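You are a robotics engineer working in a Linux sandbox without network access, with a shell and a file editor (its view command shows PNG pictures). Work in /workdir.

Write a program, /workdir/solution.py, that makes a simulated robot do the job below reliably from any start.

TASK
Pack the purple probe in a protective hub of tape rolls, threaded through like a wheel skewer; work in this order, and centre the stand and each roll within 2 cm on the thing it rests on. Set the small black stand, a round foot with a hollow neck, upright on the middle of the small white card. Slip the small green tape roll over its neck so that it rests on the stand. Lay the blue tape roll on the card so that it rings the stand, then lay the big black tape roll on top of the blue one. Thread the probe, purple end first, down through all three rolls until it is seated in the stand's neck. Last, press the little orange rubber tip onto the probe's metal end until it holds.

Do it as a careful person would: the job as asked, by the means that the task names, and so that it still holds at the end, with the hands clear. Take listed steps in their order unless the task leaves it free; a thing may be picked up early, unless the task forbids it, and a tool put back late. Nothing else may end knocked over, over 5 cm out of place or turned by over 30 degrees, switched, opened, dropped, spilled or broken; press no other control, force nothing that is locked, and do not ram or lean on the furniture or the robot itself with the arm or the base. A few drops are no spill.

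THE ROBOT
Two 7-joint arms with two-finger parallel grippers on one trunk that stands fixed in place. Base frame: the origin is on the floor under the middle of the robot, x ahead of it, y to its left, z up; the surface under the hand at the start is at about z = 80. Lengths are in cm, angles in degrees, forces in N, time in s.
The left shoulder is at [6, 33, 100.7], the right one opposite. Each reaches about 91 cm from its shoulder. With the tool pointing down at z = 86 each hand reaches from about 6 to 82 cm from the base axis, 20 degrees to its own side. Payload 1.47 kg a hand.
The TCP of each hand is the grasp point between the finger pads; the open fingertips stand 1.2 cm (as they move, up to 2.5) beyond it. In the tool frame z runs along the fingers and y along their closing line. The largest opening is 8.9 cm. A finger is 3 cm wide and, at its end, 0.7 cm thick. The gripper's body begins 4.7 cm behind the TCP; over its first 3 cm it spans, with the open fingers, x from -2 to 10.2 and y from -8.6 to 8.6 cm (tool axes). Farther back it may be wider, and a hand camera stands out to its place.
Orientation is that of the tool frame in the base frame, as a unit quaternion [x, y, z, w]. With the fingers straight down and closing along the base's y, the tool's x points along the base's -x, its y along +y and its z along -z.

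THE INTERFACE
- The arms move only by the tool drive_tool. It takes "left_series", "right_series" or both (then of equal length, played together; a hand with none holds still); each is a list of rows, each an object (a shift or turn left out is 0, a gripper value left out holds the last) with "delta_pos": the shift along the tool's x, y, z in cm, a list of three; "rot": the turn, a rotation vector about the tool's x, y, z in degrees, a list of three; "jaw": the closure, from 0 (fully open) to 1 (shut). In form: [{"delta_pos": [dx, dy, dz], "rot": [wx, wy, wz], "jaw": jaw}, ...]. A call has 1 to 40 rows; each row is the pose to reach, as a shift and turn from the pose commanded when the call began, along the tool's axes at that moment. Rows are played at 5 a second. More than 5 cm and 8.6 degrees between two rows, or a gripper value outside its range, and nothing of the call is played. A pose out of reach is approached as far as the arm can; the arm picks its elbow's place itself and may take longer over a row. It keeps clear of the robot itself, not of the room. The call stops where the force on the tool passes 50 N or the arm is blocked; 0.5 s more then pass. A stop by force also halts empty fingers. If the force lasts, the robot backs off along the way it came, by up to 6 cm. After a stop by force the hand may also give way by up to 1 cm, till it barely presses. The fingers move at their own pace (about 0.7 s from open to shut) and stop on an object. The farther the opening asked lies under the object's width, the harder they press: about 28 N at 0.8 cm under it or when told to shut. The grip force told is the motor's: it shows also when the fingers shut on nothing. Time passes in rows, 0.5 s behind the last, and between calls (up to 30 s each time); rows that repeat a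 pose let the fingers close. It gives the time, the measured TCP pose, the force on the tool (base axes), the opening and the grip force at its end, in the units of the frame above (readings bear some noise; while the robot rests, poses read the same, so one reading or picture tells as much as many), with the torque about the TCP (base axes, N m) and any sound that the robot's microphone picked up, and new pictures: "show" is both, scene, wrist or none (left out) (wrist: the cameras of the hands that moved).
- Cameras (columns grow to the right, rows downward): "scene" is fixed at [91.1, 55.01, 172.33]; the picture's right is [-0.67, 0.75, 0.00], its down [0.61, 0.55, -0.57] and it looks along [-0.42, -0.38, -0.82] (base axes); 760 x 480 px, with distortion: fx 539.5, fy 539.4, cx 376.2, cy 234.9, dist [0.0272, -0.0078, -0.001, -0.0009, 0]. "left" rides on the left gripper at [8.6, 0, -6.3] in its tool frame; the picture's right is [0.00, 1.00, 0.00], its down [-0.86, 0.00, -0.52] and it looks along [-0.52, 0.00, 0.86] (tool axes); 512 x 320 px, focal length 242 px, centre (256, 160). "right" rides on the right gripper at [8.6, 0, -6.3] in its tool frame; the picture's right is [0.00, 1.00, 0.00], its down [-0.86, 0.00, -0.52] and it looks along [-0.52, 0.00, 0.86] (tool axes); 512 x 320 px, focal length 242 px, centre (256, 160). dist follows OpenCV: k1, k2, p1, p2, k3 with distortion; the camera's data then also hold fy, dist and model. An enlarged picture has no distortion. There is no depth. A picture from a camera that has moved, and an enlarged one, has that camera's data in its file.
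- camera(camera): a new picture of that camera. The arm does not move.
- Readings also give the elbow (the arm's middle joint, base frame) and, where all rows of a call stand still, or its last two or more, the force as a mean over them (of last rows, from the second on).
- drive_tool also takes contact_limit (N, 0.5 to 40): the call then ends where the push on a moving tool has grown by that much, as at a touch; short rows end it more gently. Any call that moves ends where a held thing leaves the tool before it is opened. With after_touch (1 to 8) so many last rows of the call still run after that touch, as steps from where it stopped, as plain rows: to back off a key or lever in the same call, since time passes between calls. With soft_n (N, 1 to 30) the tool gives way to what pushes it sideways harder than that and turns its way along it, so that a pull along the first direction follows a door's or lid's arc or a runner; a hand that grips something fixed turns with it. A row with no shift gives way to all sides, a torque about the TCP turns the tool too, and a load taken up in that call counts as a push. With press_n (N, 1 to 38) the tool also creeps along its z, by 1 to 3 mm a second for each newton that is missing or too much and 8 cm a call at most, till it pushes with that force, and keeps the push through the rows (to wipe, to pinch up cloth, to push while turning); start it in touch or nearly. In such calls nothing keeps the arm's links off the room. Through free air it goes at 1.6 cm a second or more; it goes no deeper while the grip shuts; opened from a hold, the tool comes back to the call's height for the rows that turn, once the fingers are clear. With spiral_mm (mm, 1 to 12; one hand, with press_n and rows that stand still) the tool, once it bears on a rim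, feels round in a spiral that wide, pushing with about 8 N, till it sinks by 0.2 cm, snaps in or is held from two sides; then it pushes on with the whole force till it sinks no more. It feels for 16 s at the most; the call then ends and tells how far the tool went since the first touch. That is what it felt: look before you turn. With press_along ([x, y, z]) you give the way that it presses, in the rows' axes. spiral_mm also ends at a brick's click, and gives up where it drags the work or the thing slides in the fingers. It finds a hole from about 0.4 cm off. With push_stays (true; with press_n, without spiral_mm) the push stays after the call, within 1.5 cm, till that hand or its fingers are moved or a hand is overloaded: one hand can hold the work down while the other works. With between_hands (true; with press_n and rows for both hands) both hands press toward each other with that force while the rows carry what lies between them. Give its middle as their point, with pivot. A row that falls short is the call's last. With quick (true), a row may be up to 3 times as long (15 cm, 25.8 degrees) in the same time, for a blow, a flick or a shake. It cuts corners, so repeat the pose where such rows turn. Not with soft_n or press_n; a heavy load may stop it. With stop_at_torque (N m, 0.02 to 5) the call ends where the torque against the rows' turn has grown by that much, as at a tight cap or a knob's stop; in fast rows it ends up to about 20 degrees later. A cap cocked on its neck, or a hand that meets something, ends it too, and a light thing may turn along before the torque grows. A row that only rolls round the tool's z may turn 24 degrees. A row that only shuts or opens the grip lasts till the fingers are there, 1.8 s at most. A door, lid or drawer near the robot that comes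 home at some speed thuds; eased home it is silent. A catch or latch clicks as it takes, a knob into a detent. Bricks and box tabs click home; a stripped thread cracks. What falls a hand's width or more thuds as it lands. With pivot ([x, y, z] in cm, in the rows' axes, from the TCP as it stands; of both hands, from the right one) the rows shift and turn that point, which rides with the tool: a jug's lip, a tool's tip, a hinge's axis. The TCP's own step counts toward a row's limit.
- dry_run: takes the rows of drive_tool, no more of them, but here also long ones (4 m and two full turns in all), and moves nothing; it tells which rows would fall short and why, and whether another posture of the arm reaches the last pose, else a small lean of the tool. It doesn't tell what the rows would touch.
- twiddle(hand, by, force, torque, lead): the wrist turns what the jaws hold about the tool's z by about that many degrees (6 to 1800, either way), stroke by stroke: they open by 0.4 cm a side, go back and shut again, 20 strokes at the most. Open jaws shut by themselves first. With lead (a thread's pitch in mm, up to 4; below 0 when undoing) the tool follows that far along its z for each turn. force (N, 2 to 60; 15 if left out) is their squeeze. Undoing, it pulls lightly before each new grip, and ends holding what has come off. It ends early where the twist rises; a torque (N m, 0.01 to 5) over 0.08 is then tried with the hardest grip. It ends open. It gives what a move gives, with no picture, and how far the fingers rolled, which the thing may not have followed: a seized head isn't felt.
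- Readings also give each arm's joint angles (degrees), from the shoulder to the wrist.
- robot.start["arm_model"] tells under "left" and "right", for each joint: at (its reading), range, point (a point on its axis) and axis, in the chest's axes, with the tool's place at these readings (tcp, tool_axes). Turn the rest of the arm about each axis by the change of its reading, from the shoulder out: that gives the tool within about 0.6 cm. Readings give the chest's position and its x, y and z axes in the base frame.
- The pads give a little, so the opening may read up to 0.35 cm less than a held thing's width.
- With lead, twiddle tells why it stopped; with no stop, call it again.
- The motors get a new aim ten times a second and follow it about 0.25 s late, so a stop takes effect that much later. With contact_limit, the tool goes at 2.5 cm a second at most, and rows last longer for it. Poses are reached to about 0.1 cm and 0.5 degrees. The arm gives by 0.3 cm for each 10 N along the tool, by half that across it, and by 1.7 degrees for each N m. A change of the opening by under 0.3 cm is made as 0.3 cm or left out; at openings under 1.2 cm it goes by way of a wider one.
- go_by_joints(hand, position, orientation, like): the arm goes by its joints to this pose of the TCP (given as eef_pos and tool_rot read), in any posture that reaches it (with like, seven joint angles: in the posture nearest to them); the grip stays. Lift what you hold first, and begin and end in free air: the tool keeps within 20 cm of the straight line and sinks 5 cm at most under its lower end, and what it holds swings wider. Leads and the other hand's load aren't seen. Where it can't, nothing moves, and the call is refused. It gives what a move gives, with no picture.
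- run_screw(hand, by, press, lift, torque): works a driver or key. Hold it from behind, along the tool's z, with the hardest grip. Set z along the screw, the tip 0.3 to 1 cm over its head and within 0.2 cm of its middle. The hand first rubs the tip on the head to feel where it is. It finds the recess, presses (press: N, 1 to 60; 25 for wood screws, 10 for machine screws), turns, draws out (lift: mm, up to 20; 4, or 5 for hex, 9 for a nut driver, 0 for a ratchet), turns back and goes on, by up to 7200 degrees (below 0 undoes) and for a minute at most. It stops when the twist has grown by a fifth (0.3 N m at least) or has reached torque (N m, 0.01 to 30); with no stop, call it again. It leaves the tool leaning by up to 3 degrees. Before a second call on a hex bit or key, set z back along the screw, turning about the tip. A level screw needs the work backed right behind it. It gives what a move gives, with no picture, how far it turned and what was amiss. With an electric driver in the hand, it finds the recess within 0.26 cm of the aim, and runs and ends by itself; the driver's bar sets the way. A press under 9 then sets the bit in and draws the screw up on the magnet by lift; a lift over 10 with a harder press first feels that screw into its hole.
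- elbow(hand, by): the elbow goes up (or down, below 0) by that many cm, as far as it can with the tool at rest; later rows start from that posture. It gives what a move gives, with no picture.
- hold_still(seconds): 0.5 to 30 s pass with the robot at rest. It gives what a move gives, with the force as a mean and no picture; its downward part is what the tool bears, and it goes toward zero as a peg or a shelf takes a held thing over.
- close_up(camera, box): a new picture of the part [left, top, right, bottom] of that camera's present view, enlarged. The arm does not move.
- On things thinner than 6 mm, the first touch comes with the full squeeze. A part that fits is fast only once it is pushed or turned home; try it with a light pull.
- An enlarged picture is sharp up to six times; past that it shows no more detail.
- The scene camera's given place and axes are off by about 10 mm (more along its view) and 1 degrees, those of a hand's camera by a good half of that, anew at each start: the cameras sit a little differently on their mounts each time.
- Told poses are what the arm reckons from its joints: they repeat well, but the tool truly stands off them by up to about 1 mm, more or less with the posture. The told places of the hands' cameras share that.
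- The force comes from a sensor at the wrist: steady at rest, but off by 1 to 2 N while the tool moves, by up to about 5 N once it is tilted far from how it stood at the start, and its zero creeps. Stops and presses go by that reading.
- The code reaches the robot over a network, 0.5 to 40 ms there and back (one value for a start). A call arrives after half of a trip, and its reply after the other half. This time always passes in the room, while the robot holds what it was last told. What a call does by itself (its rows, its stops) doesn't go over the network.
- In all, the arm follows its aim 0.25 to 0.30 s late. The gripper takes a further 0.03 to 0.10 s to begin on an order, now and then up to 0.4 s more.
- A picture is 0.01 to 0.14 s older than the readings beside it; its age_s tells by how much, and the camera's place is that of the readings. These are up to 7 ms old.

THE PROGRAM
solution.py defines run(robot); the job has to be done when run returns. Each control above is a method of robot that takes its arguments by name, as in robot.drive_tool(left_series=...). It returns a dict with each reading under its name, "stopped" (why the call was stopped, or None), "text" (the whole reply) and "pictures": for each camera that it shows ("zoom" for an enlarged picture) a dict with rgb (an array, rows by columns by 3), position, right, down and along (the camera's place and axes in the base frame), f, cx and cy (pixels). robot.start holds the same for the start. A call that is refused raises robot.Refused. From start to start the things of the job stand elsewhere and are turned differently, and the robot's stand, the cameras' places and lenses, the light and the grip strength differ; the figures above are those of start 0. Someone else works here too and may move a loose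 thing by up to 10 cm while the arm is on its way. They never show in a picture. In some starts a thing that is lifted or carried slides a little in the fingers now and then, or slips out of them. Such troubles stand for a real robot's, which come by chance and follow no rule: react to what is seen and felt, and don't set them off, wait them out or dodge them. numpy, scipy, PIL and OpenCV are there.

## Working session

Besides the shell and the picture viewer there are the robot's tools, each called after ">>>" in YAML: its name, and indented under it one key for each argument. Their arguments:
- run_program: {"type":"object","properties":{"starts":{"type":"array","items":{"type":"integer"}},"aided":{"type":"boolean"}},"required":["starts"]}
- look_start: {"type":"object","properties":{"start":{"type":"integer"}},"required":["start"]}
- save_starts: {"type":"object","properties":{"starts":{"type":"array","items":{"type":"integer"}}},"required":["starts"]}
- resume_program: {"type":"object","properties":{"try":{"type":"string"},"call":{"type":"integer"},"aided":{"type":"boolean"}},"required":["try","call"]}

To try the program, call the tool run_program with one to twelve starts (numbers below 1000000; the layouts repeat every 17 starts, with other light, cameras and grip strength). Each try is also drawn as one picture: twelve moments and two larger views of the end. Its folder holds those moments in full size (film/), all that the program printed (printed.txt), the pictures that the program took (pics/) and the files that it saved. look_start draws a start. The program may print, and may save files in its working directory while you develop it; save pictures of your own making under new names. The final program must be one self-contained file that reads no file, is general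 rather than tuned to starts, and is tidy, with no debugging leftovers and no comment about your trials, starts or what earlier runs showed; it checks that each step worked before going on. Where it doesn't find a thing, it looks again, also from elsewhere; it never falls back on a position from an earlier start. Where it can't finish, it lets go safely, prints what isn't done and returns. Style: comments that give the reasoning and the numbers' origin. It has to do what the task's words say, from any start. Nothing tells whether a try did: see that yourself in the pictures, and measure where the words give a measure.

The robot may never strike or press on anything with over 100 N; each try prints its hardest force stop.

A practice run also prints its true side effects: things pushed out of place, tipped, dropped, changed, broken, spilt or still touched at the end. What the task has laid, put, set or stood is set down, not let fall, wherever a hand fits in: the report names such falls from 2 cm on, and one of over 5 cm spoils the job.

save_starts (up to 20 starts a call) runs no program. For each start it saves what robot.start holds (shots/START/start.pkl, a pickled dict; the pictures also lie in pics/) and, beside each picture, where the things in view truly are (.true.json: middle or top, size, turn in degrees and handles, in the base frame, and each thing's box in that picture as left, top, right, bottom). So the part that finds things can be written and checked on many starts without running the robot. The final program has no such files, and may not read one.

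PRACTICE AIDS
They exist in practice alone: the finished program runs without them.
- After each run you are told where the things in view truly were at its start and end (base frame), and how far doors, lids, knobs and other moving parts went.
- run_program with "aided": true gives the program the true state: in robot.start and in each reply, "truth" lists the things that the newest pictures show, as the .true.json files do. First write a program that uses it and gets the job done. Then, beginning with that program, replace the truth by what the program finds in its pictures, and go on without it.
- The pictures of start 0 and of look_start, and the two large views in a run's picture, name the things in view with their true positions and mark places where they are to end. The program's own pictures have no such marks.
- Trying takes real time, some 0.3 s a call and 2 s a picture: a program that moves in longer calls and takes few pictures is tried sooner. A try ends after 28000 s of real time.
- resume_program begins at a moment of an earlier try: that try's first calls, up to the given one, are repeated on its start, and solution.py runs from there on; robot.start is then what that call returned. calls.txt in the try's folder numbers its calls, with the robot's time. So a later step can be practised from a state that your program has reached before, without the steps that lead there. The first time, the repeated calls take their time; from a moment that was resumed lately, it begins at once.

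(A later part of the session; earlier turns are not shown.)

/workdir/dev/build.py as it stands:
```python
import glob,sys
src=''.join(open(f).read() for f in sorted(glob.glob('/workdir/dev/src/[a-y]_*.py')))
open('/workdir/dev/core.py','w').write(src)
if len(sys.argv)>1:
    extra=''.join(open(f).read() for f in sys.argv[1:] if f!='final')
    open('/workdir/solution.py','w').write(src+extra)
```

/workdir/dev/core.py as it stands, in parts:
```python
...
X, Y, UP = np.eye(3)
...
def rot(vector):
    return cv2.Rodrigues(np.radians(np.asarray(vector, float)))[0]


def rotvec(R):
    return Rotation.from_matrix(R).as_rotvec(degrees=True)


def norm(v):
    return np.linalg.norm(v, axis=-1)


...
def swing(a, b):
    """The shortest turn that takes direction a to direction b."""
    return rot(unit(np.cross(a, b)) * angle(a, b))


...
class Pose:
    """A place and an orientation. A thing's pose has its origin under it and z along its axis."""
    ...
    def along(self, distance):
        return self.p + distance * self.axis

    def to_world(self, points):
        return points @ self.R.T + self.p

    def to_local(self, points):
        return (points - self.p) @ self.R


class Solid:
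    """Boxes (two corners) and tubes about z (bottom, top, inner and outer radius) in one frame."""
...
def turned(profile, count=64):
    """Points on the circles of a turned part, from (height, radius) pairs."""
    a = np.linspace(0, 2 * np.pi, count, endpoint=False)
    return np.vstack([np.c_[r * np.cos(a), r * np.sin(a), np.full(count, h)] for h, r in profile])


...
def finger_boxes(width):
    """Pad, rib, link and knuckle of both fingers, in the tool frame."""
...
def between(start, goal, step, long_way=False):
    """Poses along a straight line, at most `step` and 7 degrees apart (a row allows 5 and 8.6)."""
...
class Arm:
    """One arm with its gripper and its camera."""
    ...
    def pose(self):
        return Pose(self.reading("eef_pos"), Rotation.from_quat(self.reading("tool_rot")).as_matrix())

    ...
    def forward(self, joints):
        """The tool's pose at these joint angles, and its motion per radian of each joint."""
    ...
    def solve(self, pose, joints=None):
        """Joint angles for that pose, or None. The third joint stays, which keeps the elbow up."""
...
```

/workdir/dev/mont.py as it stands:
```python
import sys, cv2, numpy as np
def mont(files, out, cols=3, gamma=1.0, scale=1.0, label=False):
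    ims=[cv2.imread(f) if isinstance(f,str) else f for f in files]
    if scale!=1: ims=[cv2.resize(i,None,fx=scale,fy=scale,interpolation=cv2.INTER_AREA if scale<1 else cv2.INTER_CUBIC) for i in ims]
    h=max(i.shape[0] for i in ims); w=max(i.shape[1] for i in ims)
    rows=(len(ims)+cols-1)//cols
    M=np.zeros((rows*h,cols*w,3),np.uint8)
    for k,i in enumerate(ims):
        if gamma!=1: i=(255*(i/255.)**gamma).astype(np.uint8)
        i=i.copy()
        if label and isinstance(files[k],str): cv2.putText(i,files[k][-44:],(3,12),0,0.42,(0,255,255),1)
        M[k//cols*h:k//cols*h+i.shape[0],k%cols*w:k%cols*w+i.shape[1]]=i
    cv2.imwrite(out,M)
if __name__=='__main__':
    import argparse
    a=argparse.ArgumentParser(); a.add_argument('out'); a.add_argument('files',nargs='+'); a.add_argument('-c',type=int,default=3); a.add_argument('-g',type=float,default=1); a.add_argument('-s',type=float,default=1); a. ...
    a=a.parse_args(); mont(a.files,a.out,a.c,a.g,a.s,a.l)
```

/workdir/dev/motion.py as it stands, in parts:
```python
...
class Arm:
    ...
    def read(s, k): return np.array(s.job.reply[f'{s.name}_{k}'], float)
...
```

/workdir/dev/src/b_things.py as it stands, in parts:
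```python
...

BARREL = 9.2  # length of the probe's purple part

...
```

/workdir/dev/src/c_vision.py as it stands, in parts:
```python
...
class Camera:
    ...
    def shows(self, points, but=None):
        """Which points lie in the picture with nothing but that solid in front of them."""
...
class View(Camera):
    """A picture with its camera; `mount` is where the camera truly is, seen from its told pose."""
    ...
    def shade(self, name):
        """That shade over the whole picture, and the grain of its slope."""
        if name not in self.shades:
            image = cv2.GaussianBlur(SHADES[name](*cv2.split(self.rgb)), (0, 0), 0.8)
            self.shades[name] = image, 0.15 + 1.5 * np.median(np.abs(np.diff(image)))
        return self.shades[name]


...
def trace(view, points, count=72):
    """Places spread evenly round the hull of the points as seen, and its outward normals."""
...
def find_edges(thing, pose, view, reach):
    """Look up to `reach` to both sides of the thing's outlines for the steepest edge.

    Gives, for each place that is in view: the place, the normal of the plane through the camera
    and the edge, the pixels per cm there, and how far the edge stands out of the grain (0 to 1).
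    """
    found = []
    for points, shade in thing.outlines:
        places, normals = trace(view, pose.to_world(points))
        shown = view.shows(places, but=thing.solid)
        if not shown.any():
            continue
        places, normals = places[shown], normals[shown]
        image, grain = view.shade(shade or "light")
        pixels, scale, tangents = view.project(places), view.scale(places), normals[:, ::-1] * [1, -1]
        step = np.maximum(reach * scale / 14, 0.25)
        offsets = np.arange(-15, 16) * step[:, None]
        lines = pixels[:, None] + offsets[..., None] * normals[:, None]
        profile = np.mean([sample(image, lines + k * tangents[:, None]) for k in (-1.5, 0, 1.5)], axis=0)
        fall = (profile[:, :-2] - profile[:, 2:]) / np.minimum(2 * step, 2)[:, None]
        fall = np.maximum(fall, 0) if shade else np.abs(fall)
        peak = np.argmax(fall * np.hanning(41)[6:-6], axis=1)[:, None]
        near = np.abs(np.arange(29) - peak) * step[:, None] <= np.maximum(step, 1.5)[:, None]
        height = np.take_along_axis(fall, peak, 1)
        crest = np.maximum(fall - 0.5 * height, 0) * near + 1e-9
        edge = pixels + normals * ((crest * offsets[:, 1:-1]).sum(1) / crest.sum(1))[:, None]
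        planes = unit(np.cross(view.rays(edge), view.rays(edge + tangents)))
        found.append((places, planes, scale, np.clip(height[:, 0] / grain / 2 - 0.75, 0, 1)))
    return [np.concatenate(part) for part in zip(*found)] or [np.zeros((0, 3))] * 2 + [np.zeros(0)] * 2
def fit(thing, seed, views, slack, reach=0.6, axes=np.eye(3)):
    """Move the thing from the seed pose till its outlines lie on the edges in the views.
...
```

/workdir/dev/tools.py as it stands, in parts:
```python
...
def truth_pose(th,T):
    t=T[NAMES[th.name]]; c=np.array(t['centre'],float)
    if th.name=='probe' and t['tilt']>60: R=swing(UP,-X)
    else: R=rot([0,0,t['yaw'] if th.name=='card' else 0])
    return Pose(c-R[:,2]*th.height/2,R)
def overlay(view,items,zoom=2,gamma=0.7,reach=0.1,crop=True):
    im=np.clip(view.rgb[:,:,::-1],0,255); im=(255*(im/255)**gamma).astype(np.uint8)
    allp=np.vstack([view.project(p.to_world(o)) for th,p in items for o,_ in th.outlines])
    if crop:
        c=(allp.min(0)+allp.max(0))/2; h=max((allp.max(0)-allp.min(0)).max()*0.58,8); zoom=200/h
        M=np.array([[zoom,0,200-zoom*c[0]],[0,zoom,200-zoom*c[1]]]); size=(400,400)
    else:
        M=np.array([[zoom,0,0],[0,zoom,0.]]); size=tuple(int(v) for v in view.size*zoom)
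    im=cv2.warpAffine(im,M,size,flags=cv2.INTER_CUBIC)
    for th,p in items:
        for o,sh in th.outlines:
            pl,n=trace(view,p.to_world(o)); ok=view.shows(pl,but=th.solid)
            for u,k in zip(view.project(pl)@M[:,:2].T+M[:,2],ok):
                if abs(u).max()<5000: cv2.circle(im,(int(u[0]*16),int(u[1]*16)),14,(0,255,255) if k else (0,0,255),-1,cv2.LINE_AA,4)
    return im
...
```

View /tmp/m1.png

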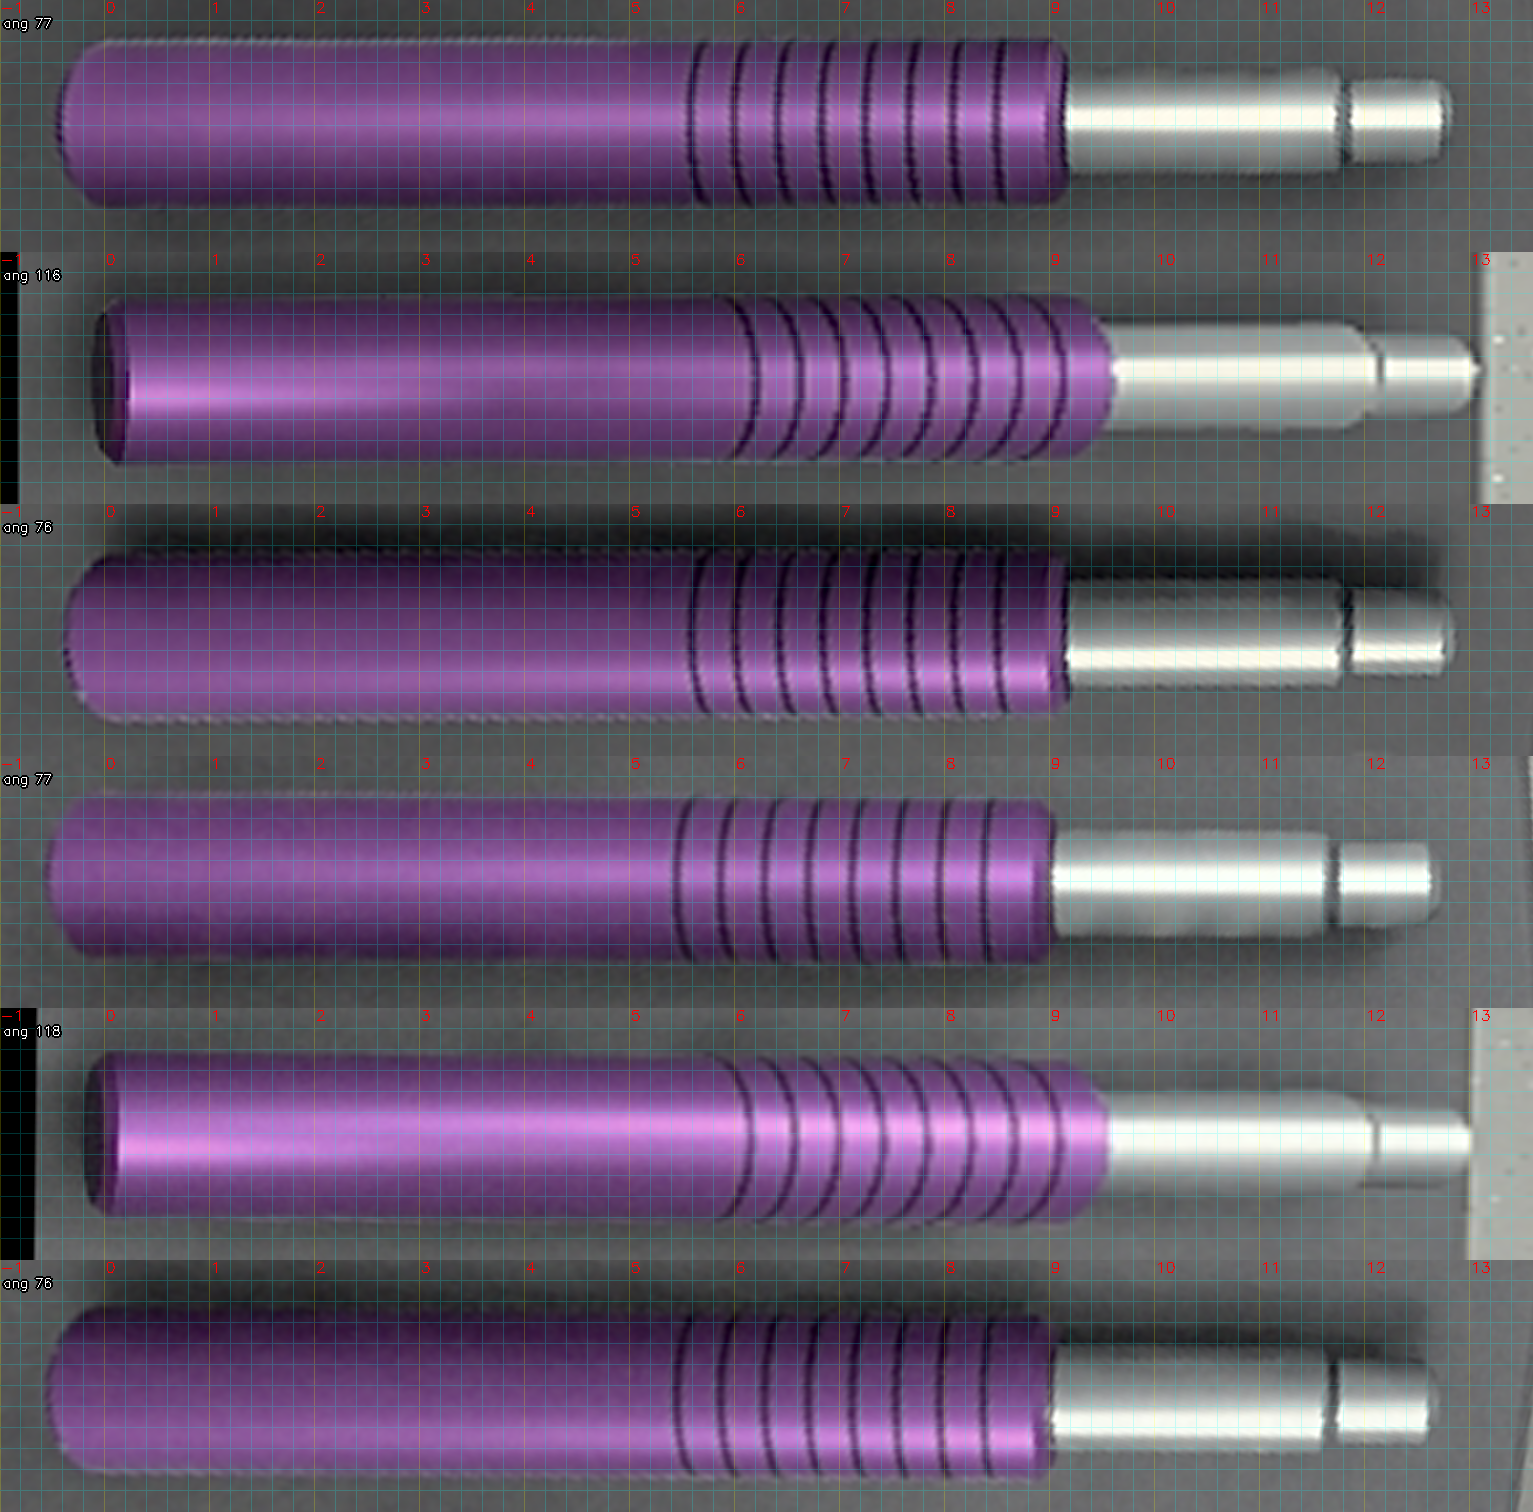

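```bash
cd /workdir/dev/src; python3 - <<'E'
s=open('b_things.py').read()
a=s.index('BARREL = '); 
s=s[:a]+'''BARREL = 9.3  # length of the probe's purple part


class Outline:
    """The convex hull of some points of a thing, as it appears in a picture.

    That shade is higher inside it; with the shade None it may be lighter or darker than what is
    around it. Below the height `root` it merges with the next part and shows no edge.
    """

    def __init__(self, points, shade, root=-1.0):
        self.points, self.shade, self.root = points, shade, root


class Thing:
    """A thing's shape, and where it was last seen.

    Each ring is (radius, shade, weight): a circle on its top by which it is picked out from afar.
    """

    def __init__(self, name, height, radius, solid, outlines, rings=()):
        self.name, self.height, self.radius = name, height, radius
        self.solid, self.outlines, self.rings = solid, outlines, rings
        self.pose = None

    def middle(self, pose=None):
        return (pose or self.pose).along(self.height / 2)


def tape_roll(name, height, bore, core, radius, shade):
    outlines = [Outline(turned([(height, bore)]), "hole"), Outline(turned([(height, core)]), "core"),
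                Outline(turned([(0, radius), (height, radius)]), shade)]
    # Only the want of blue outside its core tells the black roll from the blue one.
    tape = [(radius, shade, 1), (core, shade, -1)] if shade else [(core, "blue", 1)]
    return Thing(name, height, radius, Solid(tubes=[(0, height, bore, radius)]), outlines,
                 [(bore, "hole", 1), (core, "core", 1)] + tape)


def make_things():
    """The sizes were measured on the parts; the card is a 5 x 3 inch index card."""
    corners = np.array([[x, y, 0.1] for x in (-6.35, 6.35) for y in (-3.81, 3.81)])
    card = Thing("card", 0.1, 7.4, Solid(boxes=[[(-6.35, -3.81, 0), (6.35, 3.81, 0.1)]]),
                 [Outline(corners, "light")])
    stand = Thing("stand", 5.5, 3.4, Solid(tubes=[(0, 0.8, 0, 3.4), (0, 5.5, 1.0, 1.35)]),
                  [Outline(turned([(5.5, 1.0)]), "dark"), Outline(turned([(1.2, 1.35), (5.5, 1.35)]), None, 1.3),
                   Outline(turned([(0, 3.4), (0.8, 3.4)]), None)], [(1.0, "dark", 1)])
    green = tape_roll("green roll", 1.9, 1.7, 2.0, 3.1, "green")
    blue = tape_roll("blue roll", 2.5, 3.8, 4.1, 5.6, "blue")
    black = tape_roll("black roll", 4.8, 3.8, 4.1, 5.75, None)
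    probe = Thing("probe", 12.8, 0.8, Solid(tubes=[(0, BARREL, 0, 0.8), (BARREL, 12.8, 0, 0.5)]),
                  [Outline(turned([(0, 0.72), (0.08, 0.8), (BARREL - 0.2, 0.8), (BARREL, 0.62)]), "purple"),
                   Outline(turned([(BARREL, 0.5), (11.75, 0.5)]), "metal", BARREL + 0.1),
                   Outline(turned([(11.9, 0.4), (12.7, 0.4), (12.8, 0.3)]), "metal", 12.0)])
    dome = [(1.4 + 0.8 * np.sin(a), 0.8 * np.cos(a)) for a in np.linspace(0, np.pi / 2, 10)]
    tip = Thing("rubber tip", 2.2, 0.8, Solid(tubes=[(0, 2.2, 0, 0.8)]),
                [Outline(turned([(0, 0.7), (0.3, 0.8)] + dome), "orange")])
    return card, stand, green, blue, black, probe, tip


'''
open('b_things.py','w').write(s)
s=open('c_vision.py').read()
s=s.replace('''    for points, shade in thing.outlines:
        places, normals = trace(view, pose.to_world(points))
        shown = view.shows(places, but=thing.solid)
''','''    for outline in thing.outlines:
        places, normals = trace(view, pose.to_world(outline.points))
        shown = view.shows(places, but=thing.solid) & (pose.to_local(places)[:, 2] > outline.root)
''').replace('view.shade(shade or "light")','view.shade(outline.shade or "light")').replace("if shade else np.abs(fall)","if outline.shade else np.abs(fall)")
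open('c_vision.py','w').write(s)
s=open('../tools.py').read()
s=s.replace("p.to_world(o)) for th,p in items for o,_ in th.outlines]","p.to_world(o.points)) for th,p in items for o in th.outlines]").replace("for o,sh in th.outlines:","for o in th.outlines:").replace("trace(view,p.to_world(o)); ok=view.shows(pl,but=th.solid)","trace(view,p.to_world(o.points)); ok=view.shows(pl,but=th.solid)&(p.to_local(pl)[:,2]>o.root)")
open('../tools.py','w').write(s)
E
cd /workdir; python3 dev/build.py; cat > /tmp/t.py <<'E'
import sys; sys.path.insert(0,'/workdir/dev')
from tools import *
import copy
things=make_things(); card,stand,green,blue,black,probe,tip=things
M=pickle.load(open('/tmp/mounts.pkl','rb'))
def P6(x): return Pose(x[:3],rot(x[3:6]))
ims=[]
for th in things[1:]:
  acc=[[] for o in th.outlines]
  for s in (7,11,3):
    D=pickle.load(open(f'runs/011_start{s}/data.pkl','rb'))
    for d in D:
      if d['tag']!=th.name: continue
      v=View(d['p'],d['gains'],P6(M[s,d['arm']]),[(Solid(boxes=finger_boxes(d['width'])),Pose(*d['tool']))])
      p0=truth_pose(th,d['T']); p,q=fit(th,p0,[v],[1,1,.001,.01,.01,3]); p2,q2=fit(th,p0,[v],[1,1,1,5,5,5])
      print(th.name,s,(p.p-p0.p).round(2),round(q,2),'free',(th.middle(p2)-th.middle(p0)).round(2),rotvec(swing(p0.axis,p2.axis)).round(1),round(q2,2))
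      if th in (stand,tip): ims.append(overlay(v,[(th,p)]))
      for i,o in enumerate(th.outlines):
        t2=copy.copy(th); t2.outlines=[o]; pl,n,sc,cl=find_edges(t2,p,v,0.15)
        c=p.along((o.points[:,2].min()+o.points[:,2].max())/2); sg=np.sign(np.sum(n*(pl-c),1))
        r=-np.sum(n*(pl-v.pose.p),1)*sg; acc[i]+=[(h,x) for h,x,k in zip(p.to_local(pl)[:,2],r,cl) if k>0.9]
  for o,a in zip(th.outlines,acc):
    a=np.array(a); hs=np.unique(o.points[:,2]); e=np.r_[-1,(hs[1:]+hs[:-1])/2,99] if th is not tip else np.array([-1,.02,.15,.3,.6,1,1.4,1.7,1.9,2.1,3])
    if len(hs)==2: e=np.array([-1,hs[0]+.01,hs[1]-.01,99])
    print('   ',o.shade,[(round(a[m,0].mean(),2),round(np.median(a[m,1]),3),int(m.sum())) for m in [(a[:,0]>l)&(a[:,0]<=h) for l,h in zip(e,e[1:])] if m.any()])
mont(ims[::2],'/tmp/m1.png',4)
E
python3 /tmp/t.py | sed 's/np.float64//g'
```

```text
stand 7 [0.08 0.1  0.  ] 0.77 free [ 0.2  0.3 -0.2] [ 1.6 -0.9  0. ] 0.66
stand 7 [0.15 0.1  0.  ] 0.78 free [0.02 0.04 0.1 ] [-0.2  0.2  0. ] 0.82
stand 7 [ 0.17 -0.05  0.  ] 0.76 free [ 0.23 -0.14 -0.06] [-1.1 -0.8  0. ] 0.71
stand 11 [0.11 0.03 0.  ] 0.78 free [ 0.22  0.2  -0.16] [ 1.4 -1.   0. ] 0.68
stand 11 [ 0.14 -0.04  0.  ] 0.8 free [ 0.08 -0.06  0.06] [ 0.1 -0.2  0. ] 0.81
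stand 11 [ 0.06 -0.13  0.  ] 0.77 free [ 0.23 -0.38 -0.28] [-1.5 -1.4  0. ] 0.71
stand 3 [-0.08 -0.01 -0.  ] 0.81 free [ 0.05  0.25 -0.32] [ 1.2 -0.5  0. ] 0.67
stand 3 [-0.1   0.05 -0.  ] 0.83 free [-0.04  0.07 -0.07] [-0.2  0.3  0. ] 0.83
stand 3 [-0.05 -0.01 -0.  ] 0.8 free [ 0.15 -0.35 -0.39] [-1.8 -0.8  0. ] 0.7
    dark [((5.5), (-0.004), 648)]
    None [((3.38), (-0.009), 252), ((5.5), (-0.046), 197)]
    None [((0.0), (0.004), 270), ((0.44), (-0.018), 24), ((0.8), (0.074), 218)]
green roll 11 [ 0.04 -0.06  0.  ] 0.91 free [ 0.02 -0.11  0.2 ] [ 1.1 -1.   0. ] 1.0
green roll 11 [ 0.02 -0.06  0.  ] 1.0 free [ 0.08 -0.05  0.16] [-0.1  1.4  0. ] 1.0
green roll 11 [ 0.02 -0.14  0.  ] 0.93 free [ 0.01 -0.1   0.1 ] [-1.1 -0.5  0. ] 1.0
    hole [((1.9), (0.03), 216)]
    core [((1.9), (0.042), 216)]
    green [((0.0), (-0.003), 82), ((0.95), (0.001), 18), ((1.9), (0.023), 116)]
blue roll 11 [ 0.11 -0.05  0.  ] 1.0 free [ 0.1  -0.07  0.08] [ 0.2 -0.2  0. ] 1.0
blue roll 11 [ 0.03 -0.06  0.  ] 0.99 free [ 0.05 -0.06  0.05] [-0.1  0.1  0. ] 1.0
blue roll 11 [ 0.05 -0.08  0.  ] 1.0 free [ 0.04 -0.05  0.08] [-0.1 -0.2  0. ] 0.99
blue roll 3 [-0.1  -0.03 -0.  ] 0.99 free [-0.1  -0.03 -0.01] [-0.1  0.   0. ] 0.99
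blue roll 3 [-0.11 -0.01  0.  ] 0.98 free [-0.09 -0.01  0.04] [-0.1  0.2  0. ] 1.0
blue roll 3 [-0.07 -0.02  0.  ] 1.0 free [-0.08  0.    0.04] [-0.1  0.1  0. ] 1.0
    hole [((2.5), (0.001), 432)]
    core [((2.5), (0.017), 432)]
    blue [((0.0), (0.006), 138), ((1.34), (0.007), 22), ((2.5), (0.018), 272)]
black roll 11 [ 0.07  0.09 -0.  ] 0.92 free [ 0.08  0.08 -0.06] [ 0.2 -0.1  0. ] 0.92
black roll 11 [ 0.04  0.11 -0.  ] 0.98 free [ 0.01  0.1  -0.08] [-0.  -0.2  0. ] 0.98
black roll 11 [ 0.06  0.13 -0.  ] 0.97 free [ 0.07  0.15 -0.03] [0.1 0.1 0. ] 0.96
black roll 3 [ 0.15 -0.05 -0.  ] 0.93 free [ 0.16 -0.03 -0.05] [-0.3  0.2  0. ] 0.93
    hole [((4.8), (-0.021), 288)]
    core [((4.8), (-0.008), 288)]
    None [((-0.0), (-0.005), 82), ((2.4), (-0.019), 28), ((4.8), (-0.01), 130)]
probe 11 [ 0.06  0.16 -0.  ] 0.38 free [ 0.05 -0.16 -0.3 ] [ 0.  -2.1  2.5] 0.4
probe 11 [ 0.12  0.01 -0.  ] 0.76 free [-0.36  0.12 -0.9 ] [-0.   3.5 -0.4] 0.98
probe 11 [-0.    0.17 -0.  ] 0.51 free [-0.01  0.92 -1.02] [-0.  -2.2 -1.9] 0.67
probe 3 [ 0.23 -0.2  -0.  ] 0.84 free [ 0.14 -0.28 -0.4 ] [ 0.  -3.2  1.1] 0.97
probe 3 [ 0.19 -0.08 -0.  ] 0.64 free [-0.34 -0.03 -0.83] [-0.   2.6 -0.5] 0.81
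probe 3 [ 0.22 -0.01 -0.  ] 0.49 free [ 0.12  0.67 -0.82] [-0.  -1.1 -1.6] 0.67
    purple [((0.0), (-0.087), 19), ((2.23), (-0.042), 189), ((6.99), (-0.034), 185), ((9.29), (-0.104), 28)]
    metal [((10.58), (-0.054), 257), ((11.75), (0.009), 67)]
    metal [((12.15), (-0.021), 66), ((12.56), (-0.026), 127), ((12.79), (-0.004), 63)]
rubber tip 7 [ 0.08 -0.29  0.  ] 1.0 free [ 0.01 -0.29 -0.13] [-0.2 -5.3  0. ] 1.0
rubber tip 7 [-0.04 -0.29  0.  ] 1.0 free [-0.02 -0.22 -0.06] [-5.1  1.8  0. ] 1.0
rubber tip 11 [0.04 0.15 0.  ] 1.0 free [ 0.06  0.13 -0.  ] [3.9 1.8 0. ] 1.0
rubber tip 11 [0.14 0.09 0.  ] 1.0 free [ 0.07  0.09 -0.09] [-0.2 -4.9  0. ] 1.0
rubber tip 11 [-0.02  0.04  0.  ] 1.0 free [-0.01  0.08 -0.03] [-4.8  1.7  0. ] 1.0
rubber tip 3 [0.1  0.01 0.  ] 1.0 free [ 0.13 -0.03 -0.02] [4.2 2.2 0. ] 1.0
rubber tip 3 [ 0.15 -0.05  0.  ] 1.0 free [ 0.09 -0.04 -0.04] [-0.4 -5.2  0. ] 1.0
rubber tip 3 [ 0.12 -0.09  0.  ] 1.0 free [ 0.12 -0.07 -0.  ] [-5.4  2.   0. ] 1.0
    orange [((0.0), (0.021), 115), ((0.07), (0.043), 11), ((0.28), (0.013), 55), ((0.38), (-0.003), 59), ((0.8), (-0.009), 46), ((1.24), (-0.009), 51), ((1.58), (0.002), 106), ((1.8), (0.03), 84), ((1.96), (0.024), 49)]
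```

View /tmp/m1.png

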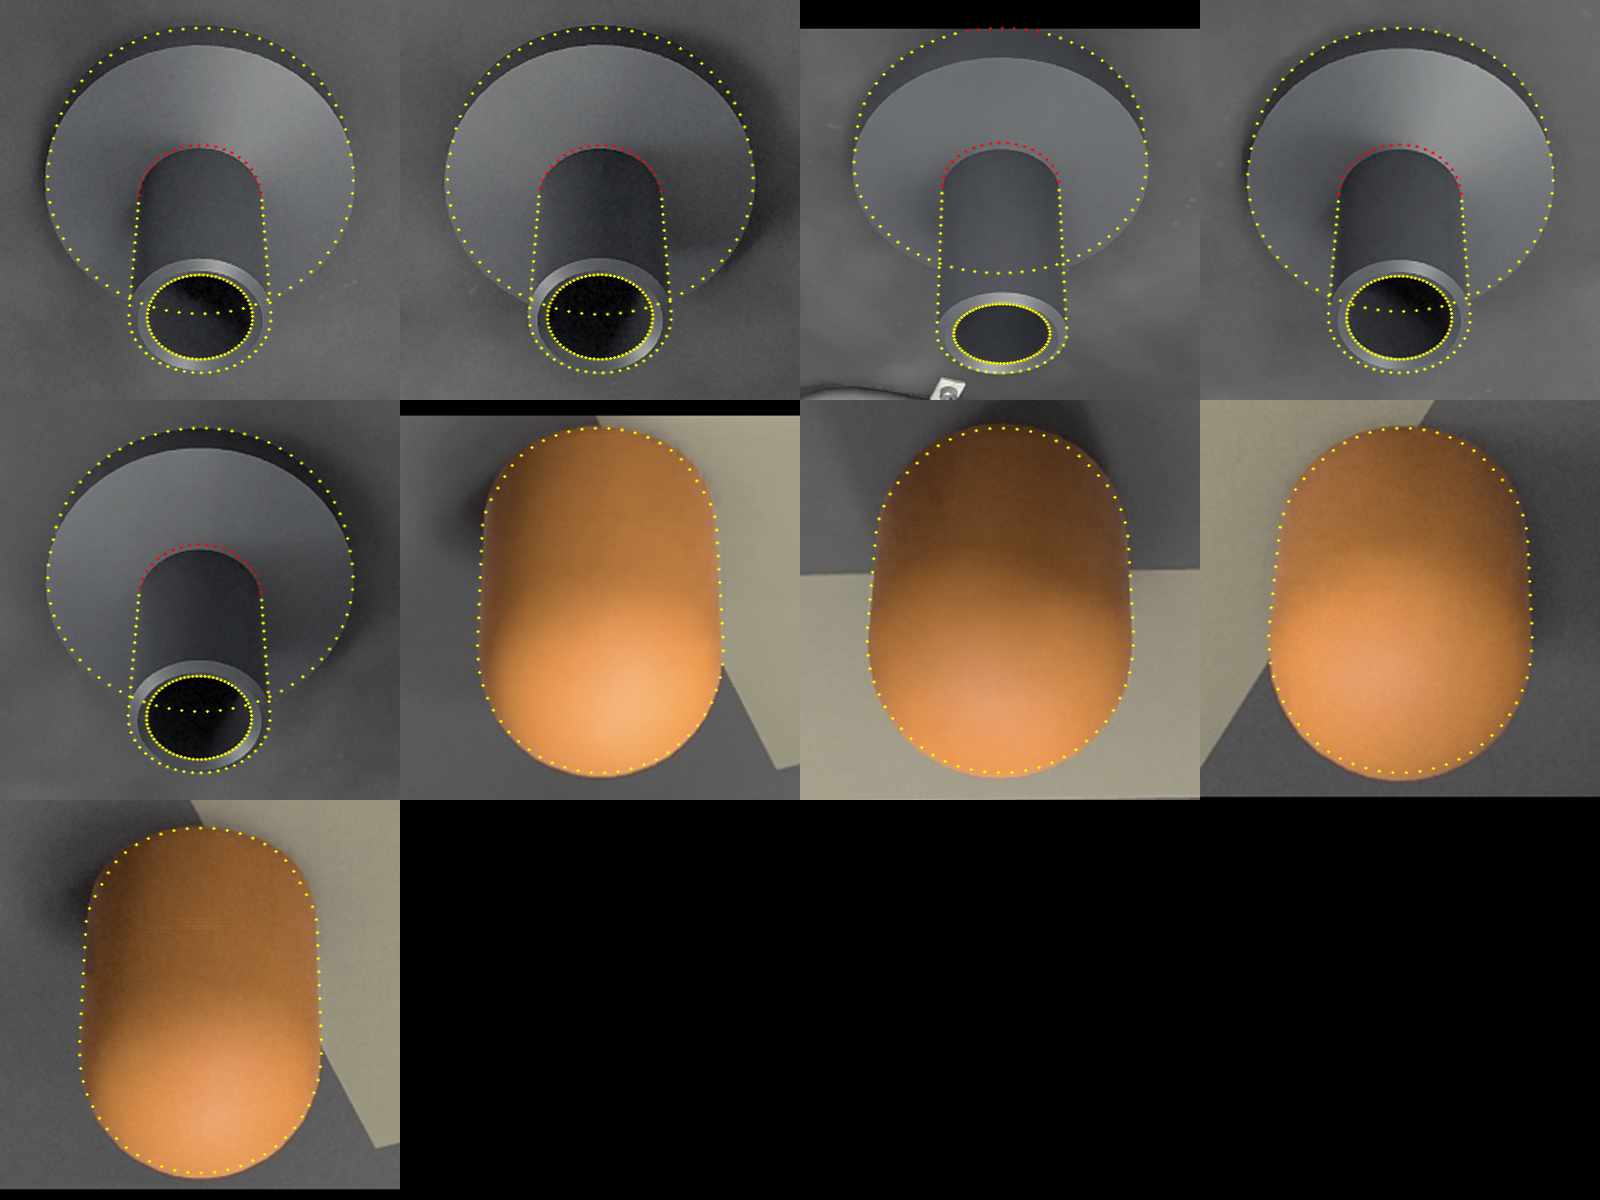

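```bash
cd /workdir; cat > /tmp/t.py <<'E'
import sys; sys.path.insert(0,'/workdir/dev')
from tools import *
import copy
from scipy.optimize import least_squares
things=make_things(); card,stand,green,blue,black,probe,tip=things
M=pickle.load(open('/tmp/mounts.pkl','rb'))
ZT={7:{'left':.11,'right':-.13},11:{'left':.02,'right':-.04},3:{'left':.03,'right':.01}}
def P6(x): return Pose(x[:3],rot(x[3:6]))
def refine(th,prof,x0):
  x=np.array(x0,float)
  for it in range(3):
    for o,pr in zip(th.outlines,prof(x)): o.points=turned(pr)
    obs=[]
    for s in (7,11,3):
      for d in pickle.load(open(f'runs/011_start{s}/data.pkl','rb')):
        if d['tag']!=th.name: continue
        v=View(d['p'],d['gains'],P6(M[s,d['arm']]),[(Solid(boxes=finger_boxes(d['width'])),Pose(*d['tool']))])
        p,q=fit(th,truth_pose(th,d['T'])+ZT[s][d['arm']]*UP,[v],[1,1,.001,.01,.01,3]); ob=[]
        for i,o in enumerate(th.outlines):
          t2=copy.copy(th); t2.outlines=[o]; pl,n,sc,cl=find_edges(t2,p,v,0.15)
          c=p.along((o.points[:,2].min()+o.points[:,2].max())/2); n=n*np.sign(np.sum(n*(pl-c),1))[:,None]
          ob.append(n[cl>0.9])
        obs.append((p,v.pose.p,ob,q))
    k=len(x)
    def res(y):
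      out=[]; pr=prof(y[:k])
      for j,(p,eye,ob,q) in enumerate(obs):
        dd=y[k+3*j:k+3*j+3]; pp=Pose(p.p+[dd[0],dd[1],0],rot([0,0,dd[2]])@p.R); out.append([dd[2]*1e-3])
        for n,P in zip(ob,pr):
          P=np.array(P); nl=n@pp.R
          out.append((nl[:,2:]*P[:,0]+np.hypot(nl[:,0],nl[:,1])[:,None]*P[:,1]).max(1)+n@(pp.p-eye))
      return np.concatenate(out+[(y[:k]-x0)*0.02])
    r=least_squares(res,np.r_[x,np.zeros(3*len(obs))],loss='cauchy',f_scale=0.02); x=r.x[:k]
    print(th.name,x.round(3),'mad',np.median(abs(r.fun)).round(4),'q',np.round([o[3] for o in obs],2))
A=np.linspace(0,np.pi/2,10)
refine(tip,lambda x:[[(0,x[0]),(x[1],x[2])]+[(x[5]-x[3]+x[3]*np.sin(a),x[2]-x[4]+x[4]*np.cos(a)) for a in A]],[.7,.3,.8,.8,.75,2.2])
refine(stand,lambda x:[[(x[5],x[0])],[(1.4,x[1]),(x[5]-x[2],x[1]),(x[5],x[1]-x[2])],[(0,x[3]),(x[4],x[3])]],[1,1.35,.15,3.4,1.0,5.5])
refine(probe,lambda x:[[(0,x[0]-x[1]),(x[1],x[0]),(x[2]-x[3],x[0]),(x[2],x[0]-x[3])],[(9.3,x[4]),(x[5],x[4])],[(11.9,x[6]),(x[7]-x[8],x[6]),(x[7],x[6]-x[8])]],[.78,.1,9.3,.2,.48,11.75,.39,12.8,.1])
for th in (green,blue,black):
  h=th.height; refine(th,lambda x:[[(h,x[0])],[(h,x[1])],[(0,x[2]),(h,x[2])]],[th.rings[0][0],th.rings[1][0],th.radius])
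E
python3 /tmp/t.py | sed 's/np.float64//g'
```

```text
rubber tip [0.771 0.132 0.798 0.767 0.656 2.147] mad 0.0034 q [1. 1. 1. 1. 1. 1. 1. 1.]
rubber tip [0.778 0.096 0.798 0.763 0.649 2.137] mad 0.0021 q [1. 1. 1. 1. 1. 1. 1. 1.]
rubber tip [0.78  0.089 0.799 0.781 0.702 2.157] mad 0.0016 q [1. 1. 1. 1. 1. 1. 1. 1.]
stand [0.989 1.337 0.088 3.39  1.029 5.506] mad 0.0082 q [0.88 0.82 0.88 0.9  0.86 0.91 0.9  0.86 0.87]
stand [0.989 1.337 0.074 3.389 1.032 5.507] mad 0.008 q [0.88 0.83 0.89 0.9  0.87 0.91 0.89 0.9  0.89]
stand [0.989 1.337 0.074 3.389 1.03  5.507] mad 0.008 q [0.87 0.86 0.89 0.9  0.87 0.91 0.89 0.9  0.9 ]
probe [ 0.746  0.081  9.114  0.062  0.453 11.731  0.338 12.713  0.03 ] mad 0.0092 q [0.79 0.98 0.64 0.91 0.77 0.63]
probe [ 7.2600e-01 -2.3000e-02  8.9890e+00  2.8000e-02  4.2500e-01  1.1640e+01
  2.9500e-01  1.2612e+01 -4.0000e-03] mad 0.0099 q [0.89 0.97 0.81 0.9  0.88 0.83]
probe [ 0.72  -0.038  8.983  0.04   0.395 11.641  0.275 12.615  0.   ] mad 0.0124 q [0.99 0.77 0.85 0.9  0.95 0.86]
green roll [1.729 2.043 3.107] mad 0.0032 q [1. 1. 1.]
green roll [1.729 2.043 3.107] mad 0.0031 q [1. 1. 1.]
green roll [1.729 2.043 3.107] mad 0.0031 q [1. 1. 1.]
blue roll [3.792 4.109 5.603] mad 0.0061 q [1.   1.   1.   0.99 0.99 1.  ]
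blue roll [3.792 4.109 5.603] mad 0.0058 q [1.   0.99 1.   0.99 0.99 1.  ]
blue roll [3.792 4.109 5.603] mad 0.0057 q [1.   0.99 1.   0.99 0.99 1.  ]
black roll [3.777 4.09  5.74 ] mad 0.0065 q [0.92 0.98 0.96 0.93]
black roll [3.777 4.09  5.74 ] mad 0.0067 q [0.92 0.98 0.96 0.93]
black roll [3.777 4.09  5.74 ] mad 0.0066 q [0.92 0.98 0.96 0.94]
```

```bash
cd /workdir; cat > /tmp/t.py <<'E'
import sys; sys.path.insert(0,'/workdir/dev')
from tools import *
class J: pass
class Rb: pass
for s in (11,3):
  st=pickle.load(open(f'shots/{s}/start.pkl','rb')); j=J(); j.robot=Rb(); j.robot.start=st; j.reply=st
  D=pickle.load(open(f'runs/011_start{s}/data.pkl','rb'))
  for name in ('left',):
    a=Arm(j,name); ds=[d for d in D if d['arm']==name and d['tag'] in('card','over')]
    for d0,d1 in zip(ds,ds[1:]):
      best=None
      for lw in (0,1):
        q=d0['joints'].copy()
        for pose in between(Pose(*d0['tool']),Pose(*d1['tool']),2,lw):
          for _ in range(3):
            tool,Jm=a.forward(q); miss=np.r_[pose.p-tool.p,20*cv2.Rodrigues(pose.R@tool.R.T)[0].ravel()]
            q+=np.degrees(np.linalg.solve(Jm.T@Jm+.5*np.eye(7),Jm.T@miss))
        e=q-d1['joints']
        if best is None or norm(e)<norm(best): best=e
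      print(d1['joints'].round(),best.round())
E
python3 /tmp/t.py; grep -n "elb" runs/005_start7/printed.txt | awk -F"'J'|J " '{print $2}' | cut -c1-70 | head -50
```

```text
[ 41.   2. -17.  87.   0.  92.  24.] [ 1. -0. -1.  0.  0. -0. -0.]
[ 40.   2. -15. 114.   0.  64.  25.] [ 1. -0. -1.  0.  0.  0. -0.]
[ 37.   1. -12. 115.   1.  64. -66.] [ 2. -0. -2. -0.  0.  0. -0.]
[ 36.   2. -11. 115.  -0.  64. 115.] [ 3. -0. -3.  0.  0.  0. -0.]
[ 35.   7. -10. 122.   2.  51. 113.] [ 0.  0. -0.  0.  0. -0. -0.]
[ 31.   7.  -6. 122.   1.  51.  54.] [ 1.  0. -1.  0.  0. -0. -0.]
[ 27.   7.  -2. 122.   0.  51.  -5.] [ 1.  0. -1.  0.  0. -0. -0.]
[ 23.   7.   2. 122.  -0.  51. -65.] [ 1. -0. -1.  0.  0. -0. -0.]
[  12.   -3.   -7.  128.   36.   57. -106.] [-0.  0.  0. -0.  0.  0. -0.]
[-15. -34.  52. 154.  21.  25.  20.] [ 0.  0. -0. -0. -0. -0.  0.]
[-85. -56. 100.  89.  26.  89. 103.] [-0.  0.  0.  0. -0. -0.  0.]
[-75. -23.  80. 123.  42.  67.  75.] [-0. -0.  0. -0.  0.  0. -0.]
[-102.  -19.  132.  103.    1.   72.  -60.] [-2.  1.  2. -0. -1. -0.  1.]
[45.  6.  2. 81. -0. 93. 47.] [ 2. -0. -2.  0.  0.  0. -0.]
[ 44.   5.   3. 110.  -0.  64.  48.] [ 1.  0. -1.  0.  0.  0. -0.]
[ 40.   5.   8. 110.  -1.  64. -43.] [ 1. -0. -1.  0.  0. -0. -0.]
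[ 44.   5.   3. 110.  -0.  65. 137.] [ 2. -0. -2.  0.  0. -0. -0.]
[ 44.  10.   3. 118.  -0.  52. 138.] [ 0. -0. -0.  0.  0. -0. -0.]
[ 39.  10.   8. 117.  -2.  52.  78.] [ 0. -0. -0.  0.  0. -0.  0.]
[ 34.  11.  14. 117.  -3.  52.  20.] [ 0. -0. -0.  0.  0.  0. -0.]
[ 28.  11.  20. 117.  -5.  53. -39.] [ 0. -0. -0.  0.  0. -0. -0.]
[ 21. -11.  12. 139.  42.  42. -87.] [-1. -0.  1.  0.  0.  0. -0.]
[-17. -41.  76. 138.  23.  38.  44.] [-0. -0.  0. -0.  0.  0. -0.]
[-86. -64. 104.  61.  35. 108. 121.] [-0.  0.  0.  0. -0. -0.  0.]
[-50. -38.  76. 126.  56.  70.  90.] [ 1.  1. -0.  0. -1. -1.  1.]
[-88. -33. 130.  87.  14.  82. -48.] [-0.  0.  0.  0. -0. -0.  0.]
[  34.   10.   -5.  118.  -22.   32. -134.] elb 128.6 
[  32.   24.   -6.  114.  -24.   22. -132.] elb 125.4 
[  32.   20.   -5.  114.  -23.   25. -134.] elb 126.3 
[ 49.   4.   1. 132. -38.  33. -99.] elb 129.5 
[ 49.   8.   1. 133. -43.  29. -95.] elb 129.0 stopped in row 17 (left
[  51.   -6.    5.  134.  -32.   41. -102.] elb 130.4 
[  37.   -3.  -14.  129.   -1.   54. -127.] elb 130.21 
[  36.    7.  -13.  135.    2.   39. -129.] elb 129.19 
[  36.   -1.  -13.  131.   -0.   50. -127.] elb 130.11 
[  50.   11.   -5.  116.    1.   53. -106.] elb 128.41 
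[  50.   12.   -5.  117.    1.   51. -106.] elb 128.21 stopped in row 
[  50.    8.   -4.  113.    1.   59. -105.] elb 128.91 
[  28.  -11.  -25.  134.   -5.   56. -144.] elb 130.39 
[  28.   -1.  -26.  141.   -0.   40. -148.] elb 130.09 
[  27.   -9.  -25.  136.   -4.   52. -145.] elb 130.4 
[  51.   18.   -5.  104.    2.   58. -105.] elb 127.01 
[  50.   23.   -4.  108.    2.   48. -105.] elb 125.59 stopped in row 

[  49.   16.   -3.  102.    1.   62. -104.] elb 127.5 
[  24.  -41.  -27.  134.  -17.   84. -115.] elb 125.91 
[ -20.   -9.    2.  129.    0.   60. -109.] elb 130.49 
[ -20.    0.    1.  138.    0.   42. -109.] elb 129.9 
[ -19.   -6.    1.  133.    0.   54. -109.] elb 130.4 
[  4.  -5.  40. 130.   4.  53. -49.] elb 130.21 
[  4.   0.  40. 134.   0.  46. -46.] elb 129.99 stopped in row 22 (rig
[  5. -10.  38. 124.   7.  65. -52.] elb 130.29 
[  11.  -36.   13.  146.    8.   70. -121.] elb 127.49 
[  20.  -46.   12.  171.   -7.   32. -145.] elb 124.79 
[   0.  -20.   24.  170.  -20.    6. -137.] elb 129.81 
[  -3.  -19.   27.  170.  -22.    4. -135.] elb 129.91 
[  17.  -43.    9.  156.   -6.   45. -152.] elb 125.52 
[   1.  -45.   -6.  168.   76.   53. -113.] elb 124.99 
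[  14.  -25.   19.  157.  120.   34. -130.] elb 129.41 
[  10.  -11.   21.  158.  134.   42. -152.] elb 130.39 stopped in row 
[  12.  -32.   15.  167.  118.   40. -133.] elb 128.3 
[  15.  -47.   12.  164.   93.   37. -102.] elb 124.39 
[ 12.  -3.  28. 110.   2.  73. -81.] elb 130.21 
[  5.  17.  20.  86.  -6.  78. -94.] elb 127.21 
[  5.  21.  20. 100.  -8.  60. -93.] elb 126.2 
[  6.  28.  18. 105. -11.  49. -91.] elb 124.3 
[  4.  18.  21.  92.  -7.  72. -94.] elb 126.99 
```

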